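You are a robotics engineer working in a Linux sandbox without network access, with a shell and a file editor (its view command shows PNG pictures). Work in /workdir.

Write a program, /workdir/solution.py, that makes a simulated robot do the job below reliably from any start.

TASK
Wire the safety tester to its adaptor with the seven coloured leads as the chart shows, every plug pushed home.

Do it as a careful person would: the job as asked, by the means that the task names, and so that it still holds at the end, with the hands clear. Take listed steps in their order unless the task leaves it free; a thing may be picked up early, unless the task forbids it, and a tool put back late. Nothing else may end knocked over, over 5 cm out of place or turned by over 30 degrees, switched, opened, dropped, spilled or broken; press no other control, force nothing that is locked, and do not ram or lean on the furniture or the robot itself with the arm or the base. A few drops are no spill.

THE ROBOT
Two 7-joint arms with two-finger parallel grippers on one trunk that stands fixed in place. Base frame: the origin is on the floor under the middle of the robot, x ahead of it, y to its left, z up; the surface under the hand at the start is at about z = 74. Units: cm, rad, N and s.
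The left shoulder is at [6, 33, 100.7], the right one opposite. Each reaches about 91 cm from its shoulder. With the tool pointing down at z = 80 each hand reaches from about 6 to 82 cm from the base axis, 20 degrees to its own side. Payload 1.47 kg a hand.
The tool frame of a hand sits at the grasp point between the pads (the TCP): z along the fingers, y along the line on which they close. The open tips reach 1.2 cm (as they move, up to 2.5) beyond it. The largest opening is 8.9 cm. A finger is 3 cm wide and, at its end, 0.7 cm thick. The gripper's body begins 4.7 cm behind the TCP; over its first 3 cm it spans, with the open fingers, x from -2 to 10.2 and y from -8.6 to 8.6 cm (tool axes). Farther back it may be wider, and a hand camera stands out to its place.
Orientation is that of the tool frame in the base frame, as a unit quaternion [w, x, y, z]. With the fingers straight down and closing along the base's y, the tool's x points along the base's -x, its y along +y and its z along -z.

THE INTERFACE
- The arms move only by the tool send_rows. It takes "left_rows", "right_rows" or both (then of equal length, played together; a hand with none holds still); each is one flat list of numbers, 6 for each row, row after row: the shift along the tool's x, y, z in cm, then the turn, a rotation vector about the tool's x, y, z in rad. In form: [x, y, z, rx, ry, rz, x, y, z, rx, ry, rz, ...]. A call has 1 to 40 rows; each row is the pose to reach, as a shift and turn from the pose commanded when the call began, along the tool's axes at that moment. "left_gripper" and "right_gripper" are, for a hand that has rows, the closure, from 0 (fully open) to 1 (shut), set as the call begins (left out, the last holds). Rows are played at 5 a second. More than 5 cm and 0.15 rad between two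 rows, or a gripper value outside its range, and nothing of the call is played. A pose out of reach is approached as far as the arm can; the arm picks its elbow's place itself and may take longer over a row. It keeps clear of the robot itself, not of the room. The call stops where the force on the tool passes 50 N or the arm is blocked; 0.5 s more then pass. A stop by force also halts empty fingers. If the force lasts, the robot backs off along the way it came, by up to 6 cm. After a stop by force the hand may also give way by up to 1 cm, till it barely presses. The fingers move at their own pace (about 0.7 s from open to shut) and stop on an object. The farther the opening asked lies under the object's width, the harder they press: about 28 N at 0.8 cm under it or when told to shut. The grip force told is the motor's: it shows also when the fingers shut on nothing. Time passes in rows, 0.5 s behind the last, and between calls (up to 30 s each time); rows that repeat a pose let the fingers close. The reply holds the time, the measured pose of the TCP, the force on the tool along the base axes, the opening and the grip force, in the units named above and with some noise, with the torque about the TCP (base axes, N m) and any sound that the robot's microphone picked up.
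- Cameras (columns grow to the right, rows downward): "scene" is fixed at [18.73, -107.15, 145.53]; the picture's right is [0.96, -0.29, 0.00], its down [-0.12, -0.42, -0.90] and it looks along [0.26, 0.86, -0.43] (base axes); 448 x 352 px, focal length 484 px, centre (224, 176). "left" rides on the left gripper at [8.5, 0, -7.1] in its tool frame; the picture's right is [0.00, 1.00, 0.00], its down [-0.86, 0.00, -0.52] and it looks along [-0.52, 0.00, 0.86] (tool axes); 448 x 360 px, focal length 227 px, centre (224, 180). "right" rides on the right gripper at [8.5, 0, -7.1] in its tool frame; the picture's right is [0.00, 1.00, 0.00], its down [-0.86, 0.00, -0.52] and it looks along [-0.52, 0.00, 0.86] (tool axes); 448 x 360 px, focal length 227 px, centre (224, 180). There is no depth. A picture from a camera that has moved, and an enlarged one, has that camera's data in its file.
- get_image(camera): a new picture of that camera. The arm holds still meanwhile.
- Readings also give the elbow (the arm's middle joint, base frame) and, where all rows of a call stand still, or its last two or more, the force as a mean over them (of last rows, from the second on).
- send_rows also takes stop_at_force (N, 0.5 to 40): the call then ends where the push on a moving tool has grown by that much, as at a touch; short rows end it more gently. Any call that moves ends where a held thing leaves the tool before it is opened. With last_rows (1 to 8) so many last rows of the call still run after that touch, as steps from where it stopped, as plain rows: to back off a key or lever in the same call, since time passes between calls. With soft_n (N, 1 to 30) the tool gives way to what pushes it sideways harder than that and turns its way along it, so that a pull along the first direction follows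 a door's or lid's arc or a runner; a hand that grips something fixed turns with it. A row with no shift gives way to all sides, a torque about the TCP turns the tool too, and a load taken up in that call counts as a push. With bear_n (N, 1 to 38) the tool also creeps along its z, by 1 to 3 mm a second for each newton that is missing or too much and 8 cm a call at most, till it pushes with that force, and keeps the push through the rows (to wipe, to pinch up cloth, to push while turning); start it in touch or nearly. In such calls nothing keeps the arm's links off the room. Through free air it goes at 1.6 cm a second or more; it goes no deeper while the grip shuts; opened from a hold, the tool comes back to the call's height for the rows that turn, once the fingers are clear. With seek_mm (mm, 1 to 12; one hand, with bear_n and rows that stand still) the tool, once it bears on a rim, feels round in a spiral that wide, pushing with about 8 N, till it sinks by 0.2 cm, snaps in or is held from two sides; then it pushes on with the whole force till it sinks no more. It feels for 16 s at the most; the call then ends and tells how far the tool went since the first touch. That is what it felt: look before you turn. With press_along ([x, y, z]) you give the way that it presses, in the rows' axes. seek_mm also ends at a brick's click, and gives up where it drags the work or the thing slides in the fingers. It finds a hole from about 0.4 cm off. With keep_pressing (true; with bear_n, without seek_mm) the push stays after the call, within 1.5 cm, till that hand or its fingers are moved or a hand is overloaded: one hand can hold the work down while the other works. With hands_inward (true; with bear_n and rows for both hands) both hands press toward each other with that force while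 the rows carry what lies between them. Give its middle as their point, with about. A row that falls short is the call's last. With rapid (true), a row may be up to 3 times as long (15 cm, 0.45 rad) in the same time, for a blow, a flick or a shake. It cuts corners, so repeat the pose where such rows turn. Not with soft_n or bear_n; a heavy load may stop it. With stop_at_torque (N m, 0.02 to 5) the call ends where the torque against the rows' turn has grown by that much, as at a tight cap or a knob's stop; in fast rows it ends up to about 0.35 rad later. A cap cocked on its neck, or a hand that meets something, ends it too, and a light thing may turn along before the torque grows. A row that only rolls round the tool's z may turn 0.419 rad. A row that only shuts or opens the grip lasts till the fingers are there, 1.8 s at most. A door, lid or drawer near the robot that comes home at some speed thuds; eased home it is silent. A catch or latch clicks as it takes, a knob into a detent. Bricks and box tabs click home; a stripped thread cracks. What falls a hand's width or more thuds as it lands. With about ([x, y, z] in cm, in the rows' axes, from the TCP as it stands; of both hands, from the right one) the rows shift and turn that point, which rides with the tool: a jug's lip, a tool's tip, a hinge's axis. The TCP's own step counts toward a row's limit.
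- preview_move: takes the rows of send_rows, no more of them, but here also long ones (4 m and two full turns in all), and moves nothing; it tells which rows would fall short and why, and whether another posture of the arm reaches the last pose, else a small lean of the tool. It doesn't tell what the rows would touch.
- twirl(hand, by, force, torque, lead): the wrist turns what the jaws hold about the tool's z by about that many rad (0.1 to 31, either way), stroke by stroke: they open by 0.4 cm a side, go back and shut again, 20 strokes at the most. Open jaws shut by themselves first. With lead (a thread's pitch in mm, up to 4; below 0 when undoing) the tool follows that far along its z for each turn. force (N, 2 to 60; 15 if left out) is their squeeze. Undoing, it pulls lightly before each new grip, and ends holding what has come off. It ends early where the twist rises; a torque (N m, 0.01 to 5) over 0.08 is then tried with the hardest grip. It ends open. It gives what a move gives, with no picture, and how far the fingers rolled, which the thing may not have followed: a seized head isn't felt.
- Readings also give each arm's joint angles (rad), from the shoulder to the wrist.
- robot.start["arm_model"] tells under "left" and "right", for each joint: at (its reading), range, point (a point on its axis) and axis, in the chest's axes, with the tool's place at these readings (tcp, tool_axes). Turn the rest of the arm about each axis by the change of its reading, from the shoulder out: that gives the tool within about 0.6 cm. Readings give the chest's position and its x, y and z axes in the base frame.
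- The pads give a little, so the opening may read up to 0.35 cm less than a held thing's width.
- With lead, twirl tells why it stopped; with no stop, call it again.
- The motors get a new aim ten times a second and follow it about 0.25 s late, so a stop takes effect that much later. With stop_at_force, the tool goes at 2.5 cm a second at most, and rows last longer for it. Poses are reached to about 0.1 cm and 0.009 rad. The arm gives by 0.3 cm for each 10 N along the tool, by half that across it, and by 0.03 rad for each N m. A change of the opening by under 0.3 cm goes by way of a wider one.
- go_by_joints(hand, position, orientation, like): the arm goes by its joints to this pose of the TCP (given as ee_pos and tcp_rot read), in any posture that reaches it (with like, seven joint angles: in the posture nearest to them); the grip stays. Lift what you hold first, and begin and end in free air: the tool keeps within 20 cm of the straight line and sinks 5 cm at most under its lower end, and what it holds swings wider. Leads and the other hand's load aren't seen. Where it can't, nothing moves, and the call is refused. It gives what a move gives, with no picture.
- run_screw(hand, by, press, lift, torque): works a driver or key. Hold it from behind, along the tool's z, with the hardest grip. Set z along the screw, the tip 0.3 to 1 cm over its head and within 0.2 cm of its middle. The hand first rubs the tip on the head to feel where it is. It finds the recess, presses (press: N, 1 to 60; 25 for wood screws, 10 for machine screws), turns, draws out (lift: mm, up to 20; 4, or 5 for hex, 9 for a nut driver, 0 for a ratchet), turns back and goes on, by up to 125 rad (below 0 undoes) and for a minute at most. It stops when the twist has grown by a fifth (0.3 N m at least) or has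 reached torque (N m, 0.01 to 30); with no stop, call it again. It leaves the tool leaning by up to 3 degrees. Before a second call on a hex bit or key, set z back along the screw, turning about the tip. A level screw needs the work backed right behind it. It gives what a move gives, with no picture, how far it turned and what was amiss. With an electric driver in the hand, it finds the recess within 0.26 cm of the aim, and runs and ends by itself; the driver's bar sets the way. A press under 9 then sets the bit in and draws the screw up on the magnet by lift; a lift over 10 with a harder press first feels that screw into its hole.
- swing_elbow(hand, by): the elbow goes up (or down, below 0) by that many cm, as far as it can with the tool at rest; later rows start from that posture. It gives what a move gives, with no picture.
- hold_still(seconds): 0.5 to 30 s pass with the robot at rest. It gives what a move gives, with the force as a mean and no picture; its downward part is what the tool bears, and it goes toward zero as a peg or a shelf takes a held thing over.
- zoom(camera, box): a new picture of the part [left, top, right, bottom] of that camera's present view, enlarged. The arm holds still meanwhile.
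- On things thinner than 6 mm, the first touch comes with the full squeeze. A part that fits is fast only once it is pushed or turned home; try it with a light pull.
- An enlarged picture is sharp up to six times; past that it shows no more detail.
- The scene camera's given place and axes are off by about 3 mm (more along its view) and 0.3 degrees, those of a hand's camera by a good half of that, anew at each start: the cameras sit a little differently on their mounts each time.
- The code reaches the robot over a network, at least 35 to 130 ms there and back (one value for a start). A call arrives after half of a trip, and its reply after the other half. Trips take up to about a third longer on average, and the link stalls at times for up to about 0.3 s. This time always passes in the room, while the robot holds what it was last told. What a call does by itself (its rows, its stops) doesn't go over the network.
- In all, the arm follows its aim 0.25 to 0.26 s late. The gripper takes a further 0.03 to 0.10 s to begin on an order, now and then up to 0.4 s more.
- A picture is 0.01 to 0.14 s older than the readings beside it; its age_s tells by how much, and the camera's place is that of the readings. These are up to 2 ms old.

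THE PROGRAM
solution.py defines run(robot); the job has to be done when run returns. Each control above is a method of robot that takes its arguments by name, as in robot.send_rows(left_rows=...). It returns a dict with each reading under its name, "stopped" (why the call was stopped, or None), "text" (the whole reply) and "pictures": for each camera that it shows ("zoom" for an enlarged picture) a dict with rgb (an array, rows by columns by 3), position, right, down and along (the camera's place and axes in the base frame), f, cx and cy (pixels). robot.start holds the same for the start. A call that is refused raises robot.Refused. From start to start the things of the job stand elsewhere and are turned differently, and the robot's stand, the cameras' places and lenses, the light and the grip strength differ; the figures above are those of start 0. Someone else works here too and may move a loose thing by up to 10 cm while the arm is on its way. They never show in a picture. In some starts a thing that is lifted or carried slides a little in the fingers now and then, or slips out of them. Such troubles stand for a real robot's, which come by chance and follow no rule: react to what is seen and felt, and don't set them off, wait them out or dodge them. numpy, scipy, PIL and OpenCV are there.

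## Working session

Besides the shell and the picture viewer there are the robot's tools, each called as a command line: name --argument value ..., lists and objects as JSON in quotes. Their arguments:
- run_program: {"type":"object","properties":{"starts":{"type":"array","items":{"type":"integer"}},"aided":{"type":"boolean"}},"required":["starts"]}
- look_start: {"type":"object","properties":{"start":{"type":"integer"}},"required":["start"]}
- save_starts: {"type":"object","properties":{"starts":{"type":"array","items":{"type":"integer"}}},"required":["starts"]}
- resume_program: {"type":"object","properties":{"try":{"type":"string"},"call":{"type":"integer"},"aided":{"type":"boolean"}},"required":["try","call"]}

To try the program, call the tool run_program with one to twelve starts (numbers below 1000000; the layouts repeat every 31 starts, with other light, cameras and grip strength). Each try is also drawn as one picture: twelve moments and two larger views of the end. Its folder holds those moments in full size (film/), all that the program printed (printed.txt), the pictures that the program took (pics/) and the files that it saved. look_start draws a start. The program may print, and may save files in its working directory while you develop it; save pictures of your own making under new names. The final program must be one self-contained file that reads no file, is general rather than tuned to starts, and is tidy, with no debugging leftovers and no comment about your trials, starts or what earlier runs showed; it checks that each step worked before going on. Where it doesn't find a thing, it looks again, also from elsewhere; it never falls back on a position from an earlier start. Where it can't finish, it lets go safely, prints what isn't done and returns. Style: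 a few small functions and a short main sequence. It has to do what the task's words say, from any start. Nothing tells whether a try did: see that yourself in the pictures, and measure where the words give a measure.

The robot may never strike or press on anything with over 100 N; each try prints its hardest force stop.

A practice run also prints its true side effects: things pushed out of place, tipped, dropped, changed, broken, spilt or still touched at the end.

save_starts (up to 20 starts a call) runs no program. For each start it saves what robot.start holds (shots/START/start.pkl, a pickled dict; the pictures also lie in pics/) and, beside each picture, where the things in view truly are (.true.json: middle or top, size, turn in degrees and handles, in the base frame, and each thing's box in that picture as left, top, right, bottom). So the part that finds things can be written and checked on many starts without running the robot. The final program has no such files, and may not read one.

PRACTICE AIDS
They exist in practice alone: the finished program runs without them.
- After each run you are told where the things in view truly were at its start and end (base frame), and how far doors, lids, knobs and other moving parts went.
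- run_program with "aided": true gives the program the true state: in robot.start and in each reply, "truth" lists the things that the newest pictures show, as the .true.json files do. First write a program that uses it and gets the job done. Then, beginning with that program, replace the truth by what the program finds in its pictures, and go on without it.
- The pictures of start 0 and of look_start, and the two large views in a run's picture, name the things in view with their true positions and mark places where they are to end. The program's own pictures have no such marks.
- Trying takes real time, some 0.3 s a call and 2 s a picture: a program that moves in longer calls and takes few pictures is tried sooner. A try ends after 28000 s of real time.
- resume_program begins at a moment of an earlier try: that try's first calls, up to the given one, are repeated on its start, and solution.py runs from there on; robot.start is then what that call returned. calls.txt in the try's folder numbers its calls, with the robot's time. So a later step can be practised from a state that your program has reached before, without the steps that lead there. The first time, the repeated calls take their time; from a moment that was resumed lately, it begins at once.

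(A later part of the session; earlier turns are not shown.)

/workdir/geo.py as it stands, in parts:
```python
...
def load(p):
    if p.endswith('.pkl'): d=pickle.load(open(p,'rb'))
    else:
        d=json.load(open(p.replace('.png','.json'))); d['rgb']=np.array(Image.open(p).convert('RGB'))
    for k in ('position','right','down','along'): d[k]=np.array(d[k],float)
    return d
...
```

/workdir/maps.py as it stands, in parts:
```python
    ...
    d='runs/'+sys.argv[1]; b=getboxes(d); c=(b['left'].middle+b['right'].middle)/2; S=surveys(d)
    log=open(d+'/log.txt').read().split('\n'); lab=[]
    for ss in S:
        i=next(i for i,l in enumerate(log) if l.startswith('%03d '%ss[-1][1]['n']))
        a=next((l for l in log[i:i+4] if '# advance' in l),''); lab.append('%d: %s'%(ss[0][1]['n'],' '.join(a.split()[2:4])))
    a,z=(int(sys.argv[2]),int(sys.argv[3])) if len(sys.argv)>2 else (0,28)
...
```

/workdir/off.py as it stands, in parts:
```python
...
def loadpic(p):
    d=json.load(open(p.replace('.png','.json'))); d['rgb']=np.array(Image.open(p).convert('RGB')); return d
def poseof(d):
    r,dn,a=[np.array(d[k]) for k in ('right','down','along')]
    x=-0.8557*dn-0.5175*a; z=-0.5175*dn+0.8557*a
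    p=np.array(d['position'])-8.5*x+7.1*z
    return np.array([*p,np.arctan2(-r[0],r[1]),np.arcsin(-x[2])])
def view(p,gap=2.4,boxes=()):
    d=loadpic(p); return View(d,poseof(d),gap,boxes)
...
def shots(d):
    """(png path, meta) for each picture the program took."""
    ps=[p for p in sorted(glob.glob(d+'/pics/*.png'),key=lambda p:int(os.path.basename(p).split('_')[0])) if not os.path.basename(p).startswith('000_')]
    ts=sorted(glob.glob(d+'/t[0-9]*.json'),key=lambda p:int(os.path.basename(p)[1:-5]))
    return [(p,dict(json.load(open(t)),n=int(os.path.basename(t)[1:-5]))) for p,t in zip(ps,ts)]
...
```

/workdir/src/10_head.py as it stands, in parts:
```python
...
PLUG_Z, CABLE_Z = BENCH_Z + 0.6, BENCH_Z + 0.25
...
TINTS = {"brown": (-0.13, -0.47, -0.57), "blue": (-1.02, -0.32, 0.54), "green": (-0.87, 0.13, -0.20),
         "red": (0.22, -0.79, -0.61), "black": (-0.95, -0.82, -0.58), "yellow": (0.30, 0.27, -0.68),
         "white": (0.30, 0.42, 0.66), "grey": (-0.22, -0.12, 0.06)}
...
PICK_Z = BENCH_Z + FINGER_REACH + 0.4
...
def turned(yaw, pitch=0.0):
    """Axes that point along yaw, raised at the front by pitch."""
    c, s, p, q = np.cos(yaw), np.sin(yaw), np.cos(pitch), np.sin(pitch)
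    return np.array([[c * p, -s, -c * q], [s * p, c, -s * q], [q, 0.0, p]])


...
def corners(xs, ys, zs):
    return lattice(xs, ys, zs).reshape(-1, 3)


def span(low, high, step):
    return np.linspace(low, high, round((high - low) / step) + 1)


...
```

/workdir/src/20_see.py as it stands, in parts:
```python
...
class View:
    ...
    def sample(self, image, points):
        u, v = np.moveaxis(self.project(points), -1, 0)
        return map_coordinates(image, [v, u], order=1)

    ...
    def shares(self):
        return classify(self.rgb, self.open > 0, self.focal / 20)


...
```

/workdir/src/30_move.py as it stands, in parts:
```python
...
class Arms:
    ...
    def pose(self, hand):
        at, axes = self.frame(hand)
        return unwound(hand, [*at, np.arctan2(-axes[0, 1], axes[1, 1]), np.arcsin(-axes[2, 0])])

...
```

View /workdir/tmp/a.png

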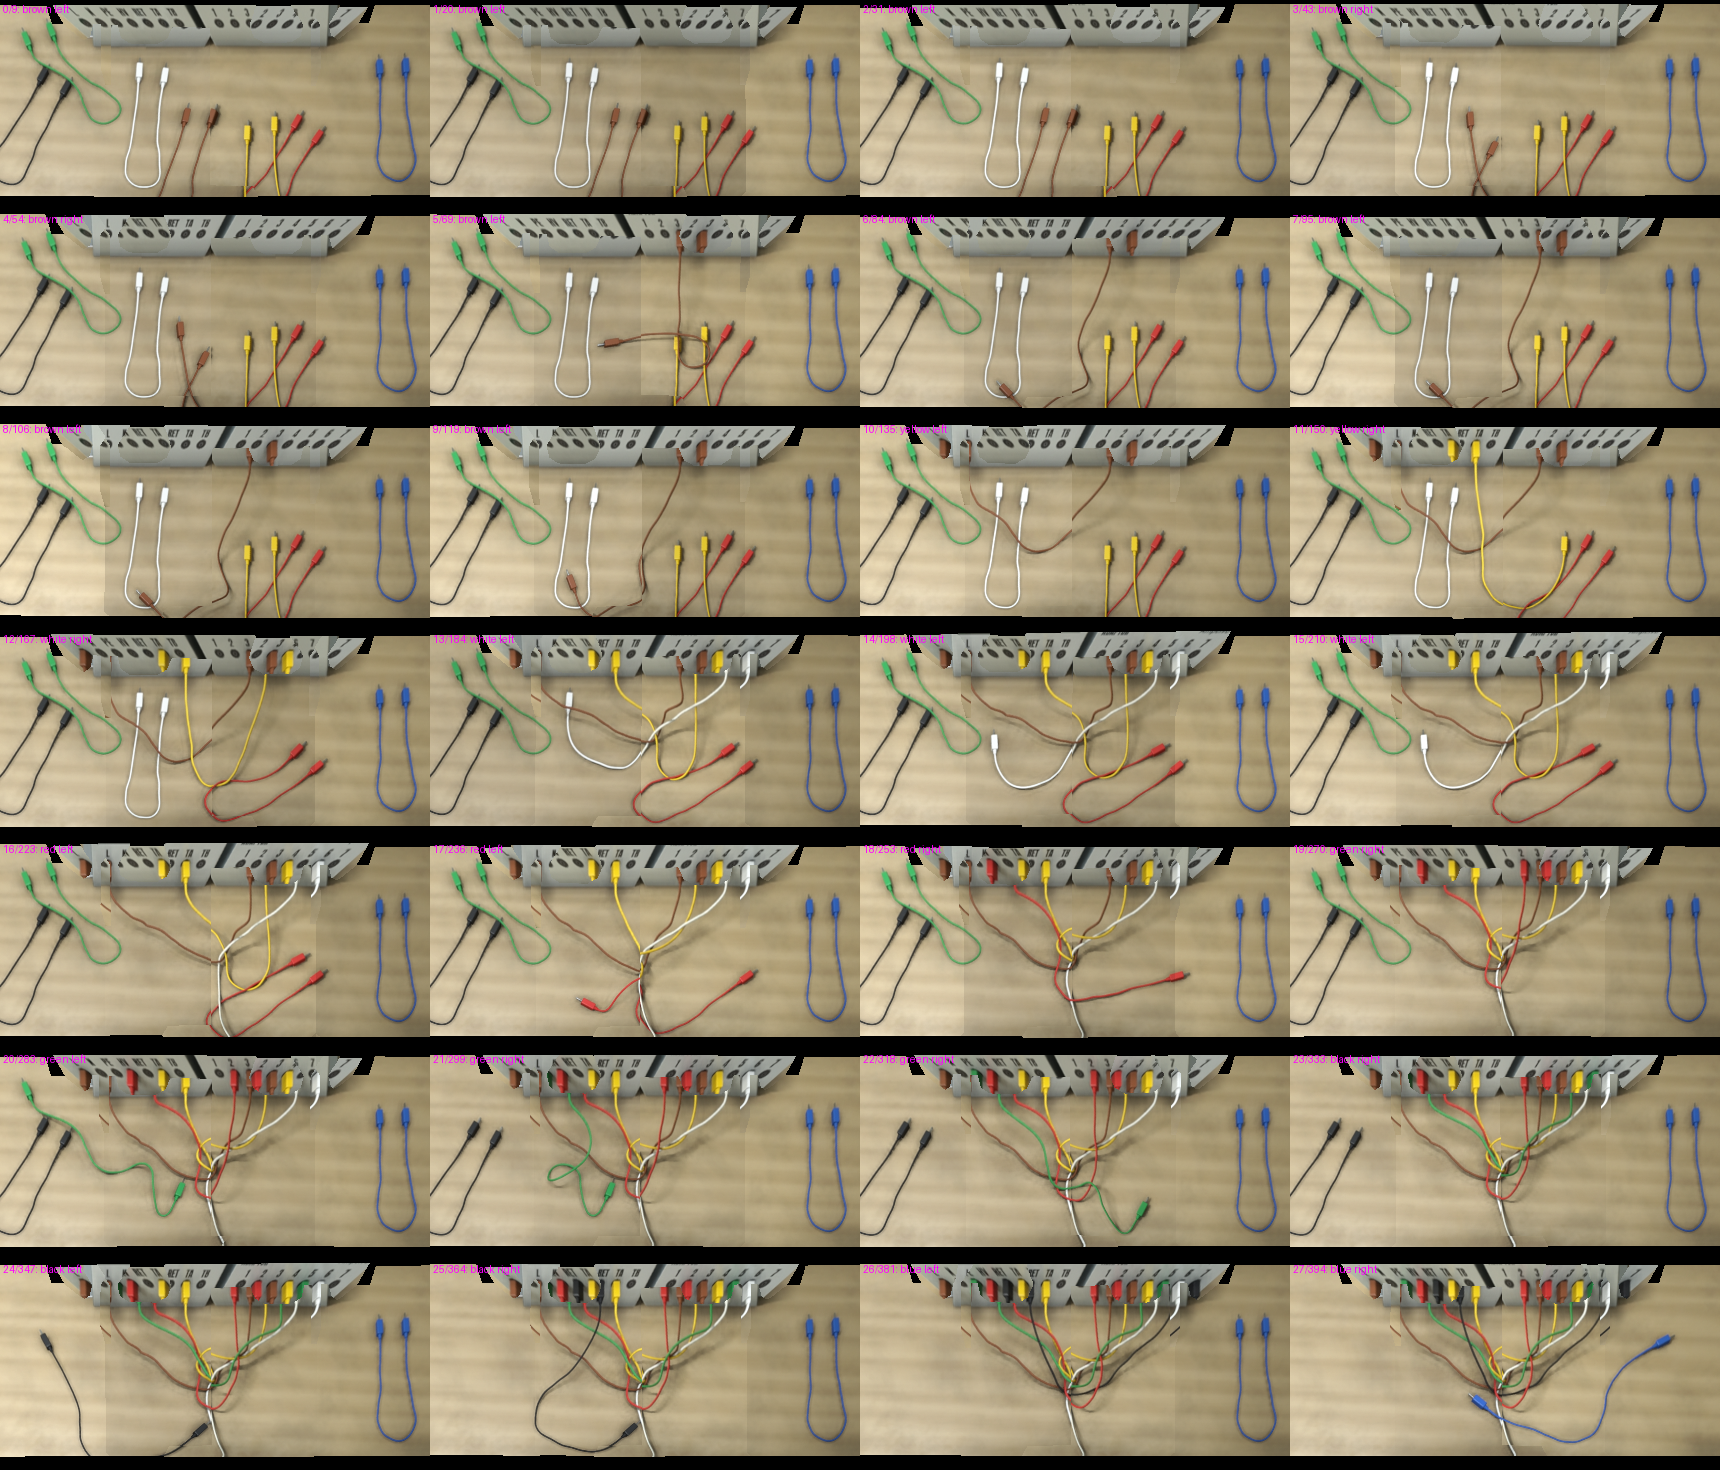

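```bash
cd /workdir && cat > t4.py <<'EOF'
from off import *
import re
for d in ('runs/010_start0','runs/010_start13','runs/010_start21'):
    log=open(d+'/log.txt').read().split('\n'); col=None; want={}
    for l in log:
        if '# advance' in l: col=l.split()[2]
        if 'zoom' in l and 'take>inspect' in l: want[int(l.split()[0])]=col
    B={}
    for p,m in shots(d):
        for e in m['truth'] or []:
            if 'plug' not in e['name']: B.setdefault(e['name'],set()).add(tuple(np.round(e.get('centre',e.get('top')),1)))
        if m['n'] in want:
            v=view(p,m['gap']); pose=poseof(loadpic(p))
            pts=pose[:3]+corners(span(0.3,2.3,0.1),(-.2,0,.2),0.55+PLUG_Z-PICK_Z)@turned(pose[3]).T
            s={c:float(v.sample(v.shares[c],pts).mean()) for c in (*TINTS,'wood')}
            o=sorted(s,key=s.get)[::-1]
            print(d[-7:],m['n'],want[m['n']],' '.join('%s %.2f'%(c,s[c]) for c in o[:3]))
    print(B)
EOF
python3 t4.py | awk '{k=$1 $3; c[k]++; if (c[k]<=4) print}'; python3 -c "
import json,glob
d=json.load(open(glob.glob('/workdir/shots/0/pics/*scene*.true.json')[0])); 
print(type(d)); 
for e in (d if isinstance(d,list) else d.get('things',d))[:4]: print(e)"; grep -h -o "heard[^']*" runs/*/log.txt runs/*/printed.txt | sort | uniq -c
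```

```text
_start0 17 yellow yellow 1.00 green 0.00 red 0.00
_start0 34 yellow yellow 1.00 wood 0.00 green 0.00
_start0 51 white grey 0.65 white 0.24 wood 0.09
_start0 63 white grey 0.68 white 0.20 wood 0.09
_start0 88 white white 0.90 wood 0.07 grey 0.03
_start0 108 white grey 0.51 white 0.35 wood 0.12
{'brown test lead': {(np.float64(41.2), np.float64(4.0), np.float64(74.2)), (np.float64(41.2), np.float64(3.9), np.float64(74.2))}, 'blue test lead': {(np.float64(59.7), np.float64(-20.0), np.float64(74.2)), (np.float64(58.6), np.float64(-19.5), np.float64(74.2))}, 'green test lead': {(np.float64(43.6), np.float64(29.0), np.float64(74.2))}, 'red test lead': {(np.float64(45.6), np.float64(-15.2), np.float64(74.4)), (np.float64(45.9), np.float64(-12.8), np.float64(74.4)), (np.float64(39.9), np.float64(-6.6), np.float64(74.3)), (np.float64(47.1), np.float64(-8.6), np.float64(74.5)), (np.float64(47.1), np.float64(-8.6), np.float64(74.4)), (np.float64(46.0), np.float64(-12.7), np.float64(74.4)), (np.float64(45.9), np.float64(-12.7), np.float64(74.4)), (np.float64(47.0), np.float64(-8.8), np.float64(74.4)), (np.float64(47.0), np.float64(-8.8), np.float64(74.5))}, 'black test lead': {(np.float64(45.3), np.float64(42.9), np.float64(74.2))}, 'yellow test lead': {(np.float64(48.2), np.float64(0.1), np.float64(75.4)), (np.float64(51.1), np.float64(1.1), np.float64(76.1)), (np.float64(49.8), np.float64(2.4), np.float64(76.1)), (np.float64(42.8), np.float64(-9.1), np.float64(74.3)), (np.float64(51.0), np.float64(1.8), np.float64(76.2)), (np.float64(48.2), np.float64(0.2), np.float64(75.4)), (np.float64(47.0), np.float64(0.0), np.float64(75.4)), (np.float64(42.8), np.float64(-9.2), np.float64(74.3)), (np.float64(51.0), np.float64(1.5), np.float64(76.2))}}
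start13 17 brown brown 0.88 black 0.06 red 0.03
start13 28 brown brown 0.88 black 0.07 red 0.03
start13 51 brown brown 0.93 black 0.03 wood 0.03
start13 62 brown brown 0.85 wood 0.06 black 0.04
start13 143 yellow yellow 1.00 green 0.00 wood 0.00
start13 159 yellow yellow 1.00 green 0.00 red 0.00
start13 176 white white 0.52 grey 0.35 wood 0.13
start13 207 white grey 0.72 wood 0.15 black 0.07
start13 231 red red 1.00 brown 0.00 wood 0.00
start13 245 red red 1.00 wood 0.00 brown 0.00
start13 262 red red 1.00 brown 0.00 wood 0.00
start13 278 green green 1.00 black 0.00 wood 0.00
start13 291 green green 1.00 black 0.00 wood 0.00
start13 307 green green 1.00 wood 0.00 black 0.00
start13 326 green green 0.96 wood 0.01 grey 0.01
start13 342 black black 0.99 wood 0.00 blue 0.00
start13 356 black black 0.99 wood 0.00 blue 0.00
start13 373 black black 0.99 wood 0.01 blue 0.00
start13 389 blue blue 0.98 black 0.01 wood 0.00
start13 402 blue blue 1.00 black 0.00 wood 0.00
start13 447 blue blue 0.98 black 0.01 wood 0.01
{'brown test lead': {(np.float64(42.7), np.float64(5.7), np.float64(74.2)), (np.float64(58.0), np.float64(6.0), np.float64(77.1)), (np.float64(42.7), np.float64(5.6), np.float64(74.2)), (np.float64(59.0), np.float64(3.2), np.float64(77.2)), (np.float64(58.5), np.float64(4.2), np.float64(76.4)), (np.float64(59.4), np.float64(3.1), np.float64(77.4)), (np.float64(58.5), np.float64(4.5), np.float64(76.6)), (np.float64(49.3), np.float64(0.4), np.float64(76.3)), (np.float64(58.2), np.float64(4.2), np.float64(77.2)), (np.float64(48.5), np.float64(-1.4), np.float64(76.6)), (np.float64(49.3), np.float64(0.5), np.float64(76.4)), (np.float64(58.5), np.float64(4.1), np.float64(76.4)), (np.float64(59.8), np.float64(2.8), np.float64(77.5)), (np.float64(53.8), np.float64(-7.7), np.float64(76.1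)), (np.float64(39.5), np.float64(4.0), np.float64(74.4)), (np.float64(58.4), np.float64(4.2), np.float64(76.5)), (np.float64(58.5), np.float64(4.4), np.float64(76.5)), (np.float64(58.5), np.float64(4.3), np.float64(76.4)), (np.float64(58.4), np.float64(4.3), np.float64(76.4)), (np.float64(58.4), np.float64(4.2), np.float64(76.3)), (np.float64(48.5), np.float64(-1.3), np.float64(76.7)), (np.float64(48.4), np.float64(-1.3), np.float64(76.7)), (np.float64(58.3), np.float64(4.5), np.float64(77.0)), (np.float64(39.5), np.float64(4.0), np.float64(74.5)), (np.float64(57.0), np.float64(5.9), np.float64(77.1)), (np.float64(58.6), np.float64(3.9), np.float64(76.5)), (np.float64(58.5), np.float64(4.4), np.float64(76.6)), (np.float64(58.4), np.float64(4.4), np.float64(76.6)), (np.float64(58.0), np.float64(6.1), np.float64(77.2)), (np.float64(48.5), np.float64(-1.4), np.float64(76.7)), (np.float64(59.7), np.float64(3.0), np.float64(77.3)), (np.float64(51.3), np.float64(-7.7), np.float64(75.9))}, 'blue test lead': {(np.float64(51.7), np.float64(-8.1), np.float64(75.7)), (np.float64(50.4), np.float64(-8.2), np.float64(75.6)), (np.float64(47.1), np.float64(-1.2), np.float64(76.4)), (np.float64(56.5), np.float64(7.1), np.float64(76.7)), (np.float64(51.6), np.float64(-7.9), np.float64(75.8)), (np.float64(55.4), np.float64(6.8), np.float64(76.6)), (np.float64(49.1), np.float64(-15.4), np.float64(74.3)), (np.float64(52.1), np.float64(-37.0), np.float64(74.2))}, 'green test lead': {(np.float64(56.3), np.float64(20.1), np.float64(75.3)), (np.float64(58.3), np.float64(-0.5), np.float64(78.5)), (np.float64(58.4), np.float64(-0.6), np.float64(78.5)), (np.float64(58.5), np.float64(-0.8), np.float64(78.0)), (np.float64(58.6), np.float64(-0.7), np.float64(78.0)), (np.float64(58.6), np.float64(-0.9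), np.float64(77.8)), (np.float64(57.6), np.float64(-0.1), np.float64(77.7)), (np.float64(58.6), np.float64(-0.7), np.float64(77.7)), (np.float64(52.5), np.float64(0.9), np.float64(76.6)), (np.float64(58.5), np.float64(-0.8), np.float64(77.9)), (np.float64(53.4), np.float64(13.0), np.float64(76.0)), (np.float64(57.6), np.float64(-0.1), np.float64(77.9)), (np.float64(54.2), np.float64(13.1), np.float64(76.4)), (np.float64(58.6), np.float64(-0.8), np.float64(77.9)), (np.float64(58.7), np.float64(-0.7), np.float64(77.7)), (np.float64(56.2), np.float64(20.0), np.float64(75.3)), (np.float64(58.5), np.float64(-0.6), np.float64(77.8)), (np.float64(61.8), np.float64(25.9), np.float64(74.4))}, 'red test lead': {(np.float64(57.2), np.float64(-0.4), np.float64(77.1)), (np.float64(41.5), np.float64(-12.5), np.float64(74.3)), (np.float64(51.0), np.float64(-2.3), np.float64(76.0)), (np.float64(57.0), np.float64(0.4), np.float64(77.3)), (np.float64(46.4), np.float64(-8.1), np.float64(74.3)), (np.float64(56.9), np.float64(0.4), np.float64(77.3)), (np.float64(46.3), np.float64(-8.1), np.float64(74.3)), (np.float64(57.0), np.float64(0.4), np.float64(77.1)), (np.float64(42.6), np.float64(-11.1), np.float64(74.3)), (np.float64(45.5), np.float64(-8.7), np.float64(74.3)), (np.float64(56.9), np.float64(0.8), np.float64(77.8)), (np.float64(57.2), np.float64(-0.5), np.float64(77.6)), (np.float64(42.5), np.float64(-11.2), np.float64(74.3)), (np.float64(45.4), np.float64(-3.9), np.float64(75.2)), (np.float64(57.2), np.float64(-0.6), np.float64(77.4)), (np.float64(57.2), np.float64(-0.4), np.float64(77.2)), (np.float64(45.8), np.float64(-8.4), np.float64(74.3)), (np.float64(46.2), np.float64(-8.3), np.float64(74.3)), (np.float64(57.1), np.float64(-0.3), np.float64(77.3)), (np.float64(55.9), np.float64(1.1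), np.float64(77.7)), (np.float64(57.0), np.float64(0.3), np.float64(77.0)), (np.float64(56.9), np.float64(0.9), np.float64(77.8)), (np.float64(53.1), np.float64(-1.3), np.float64(76.0)), (np.float64(46.3), np.float64(-8.2), np.float64(74.3)), (np.float64(57.0), np.float64(0.3), np.float64(77.3)), (np.float64(57.0), np.float64(0.4), np.float64(77.2)), (np.float64(57.2), np.float64(-0.3), np.float64(77.2))}, 'black test lead': {(np.float64(57.9), np.float64(-4.2), np.float64(76.5)), (np.float64(50.6), np.float64(37.6), np.float64(74.2)), (np.float64(49.9), np.float64(13.6), np.float64(75.6)), (np.float64(44.9), np.float64(20.5), np.float64(74.2)), (np.float64(50.8), np.float64(37.5), np.float64(74.2)), (np.float64(48.4), np.float64(13.8), np.float64(75.2)), (np.float64(57.9), np.float64(-4.3), np.float64(76.5)), (np.float64(57.8), np.float64(-4.5), np.float64(76.5)), (np.float64(56.7), np.float64(-4.3), np.float64(76.4))}, 'yellow test lead': {(np.float64(54.9), np.float64(-1.8), np.float64(76.3)), (np.float64(56.0), np.float64(-2.1), np.float64(76.2)), (np.float64(57.1), np.float64(-5.4), np.float64(76.1)), (np.float64(58.6), np.float64(-1.6), np.float64(77.3)), (np.float64(59.1), np.float64(-1.7), np.float64(76.8)), (np.float64(49.9), np.float64(-1.1), np.float64(75.3)), (np.float64(39.7), np.float64(-10.5), np.float64(74.4)), (np.float64(57.1), np.float64(-2.3), np.float64(77.6)), (np.float64(50.0), np.float64(-0.7), np.float64(75.3)), (np.float64(57.4), np.float64(-5.2), np.float64(76.2)), (np.float64(56.0), np.float64(-2.0), np.float64(76.3)), (np.float64(59.1), np.float64(-1.9), np.float64(76.8)), (np.float64(59.0), np.float64(-1.7), np.float64(77.0)), (np.float64(57.2), np.float64(-5.0), np.float64(76.2)), (np.float64(59.0), np.float64(-1.7), np.float64(76.9)), (np.float64(59.1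), np.float64(-1.6), np.float64(76.9)), (np.float64(59.0), np.float64(-1.7), np.float64(77.1)), (np.float64(57.5), np.float64(-5.2), np.float64(76.1)), (np.float64(59.2), np.float64(-2.0), np.float64(76.7)), (np.float64(59.1), np.float64(-1.8), np.float64(76.9)), (np.float64(48.5), np.float64(-0.8), np.float64(75.3)), (np.float64(58.9), np.float64(-1.7), np.float64(77.2)), (np.float64(59.1), np.float64(-1.7), np.float64(76.9)), (np.float64(59.0), np.float64(-1.6), np.float64(77.2))}}
start21 17 yellow yellow 1.00 green 0.00 red 0.00
start21 29 yellow yellow 1.00 green 0.00 red 0.00
start21 52 yellow yellow 1.00 green 0.00 red 0.00
start21 67 yellow yellow 1.00 wood 0.00 green 0.00
start21 83 white grey 0.69 white 0.22 wood 0.07
start21 95 white grey 0.64 white 0.28 wood 0.07
start21 119 white grey 0.60 white 0.27 wood 0.10
start21 131 white grey 0.65 white 0.20 wood 0.10
{'brown test lead': {(np.float64(42.0), np.float64(-12.5), np.float64(74.3)), (np.float64(40.7), np.float64(-8.0), np.float64(74.5)), (np.float64(40.4), np.float64(-8.0), np.float64(74.4)), (np.float64(40.5), np.float64(-7.8), np.float64(74.3)), (np.float64(40.5), np.float64(-7.9), np.float64(74.3)), (np.float64(40.7), np.float64(-8.2), np.float64(74.3)), (np.float64(40.9), np.float64(-11.7), np.float64(74.3)), (np.float64(40.6), np.float64(-8.0), np.float64(74.4)), (np.float64(40.6), np.float64(-8.1), np.float64(74.3)), (np.float64(40.8), np.float64(-8.6), np.float64(74.3)), (np.float64(42.1), np.float64(-12.5), np.float64(74.3)), (np.float64(40.6), np.float64(-8.2), np.float64(74.3))}, 'blue test lead': {(np.float64(38.9), np.float64(-38.1), np.float64(74.4))}, 'green test lead': {(np.float64(42.1), np.float64(8.0), np.float64(74.4)), (np.float64(39.2), np.float64(14.8), np.float64(74.3)), (np.float64(42.2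), np.float64(8.0), np.float64(74.4)), (np.float64(42.1), np.float64(8.1), np.float64(74.3))}, 'red test lead': {(np.float64(38.3), np.float64(-30.3), np.float64(74.2))}, 'black test lead': {(np.float64(29.8), np.float64(23.1), np.float64(74.2))}, 'yellow test lead': {(np.float64(46.3), np.float64(-7.8), np.float64(75.7)), (np.float64(34.6), np.float64(-7.6), np.float64(74.3)), (np.float64(40.0), np.float64(-2.9), np.float64(75.0)), (np.float64(37.9), np.float64(-8.9), np.float64(74.3)), (np.float64(46.2), np.float64(-7.1), np.float64(75.9)), (np.float64(46.2), np.float64(-7.8), np.float64(75.8)), (np.float64(44.9), np.float64(-6.7), np.float64(75.8)), (np.float64(37.8), np.float64(-8.9), np.float64(74.3)), (np.float64(38.4), np.float64(-3.4), np.float64(75.0)), (np.float64(46.3), np.float64(-7.4), np.float64(75.8)), (np.float64(46.2), np.float64(-7.8), np.float64(75.9)), (np.float64(37.9), np.float64(-8.9), np.float64(74.4)), (np.float64(46.2), np.float64(-8.0), np.float64(75.8))}}
<class 'dict'>
{'name': 'brown test lead', 'centre': [41.2, 4.0, 74.2], 'corners': [[52.6, 3.0, 74.6], [51.8, 8.1, 74.6], [32.7, 5.6, 74.2], [33.4, -0.1, 74.2]], 'top_z': 74.6, 'box': [151, 217, 225, 245]}
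{'name': 'brown test plug', 'centre': [54.1, 8.4, 74.6], 'size': [1.2, 1.2, 5.0], 'yaw': -82.0, 'tilt': 90, 'foot_top_z': [74.0, 75.2], 'box': [217, 212, 233, 219]}
{'name': 'brown test plug', 'centre': [54.8, 3.3, 74.6], 'size': [1.2, 1.2, 5.0], 'yaw': -82.0, 'tilt': 90, 'foot_top_z': [74.0, 75.2], 'box': [225, 221, 241, 228]}
{'name': 'blue test lead', 'centre': [59.7, -20.0, 74.2], 'corners': [[69.8, -25.1, 74.6], [55.2, -12.8, 74.2], [51.6, -16.4, 74.2], [66.5, -29.0, 74.6]], 'top_z': 74.6, 'box': [243, 256, 329, 288]}
      1 heard: pop
     20 heard: snap
```

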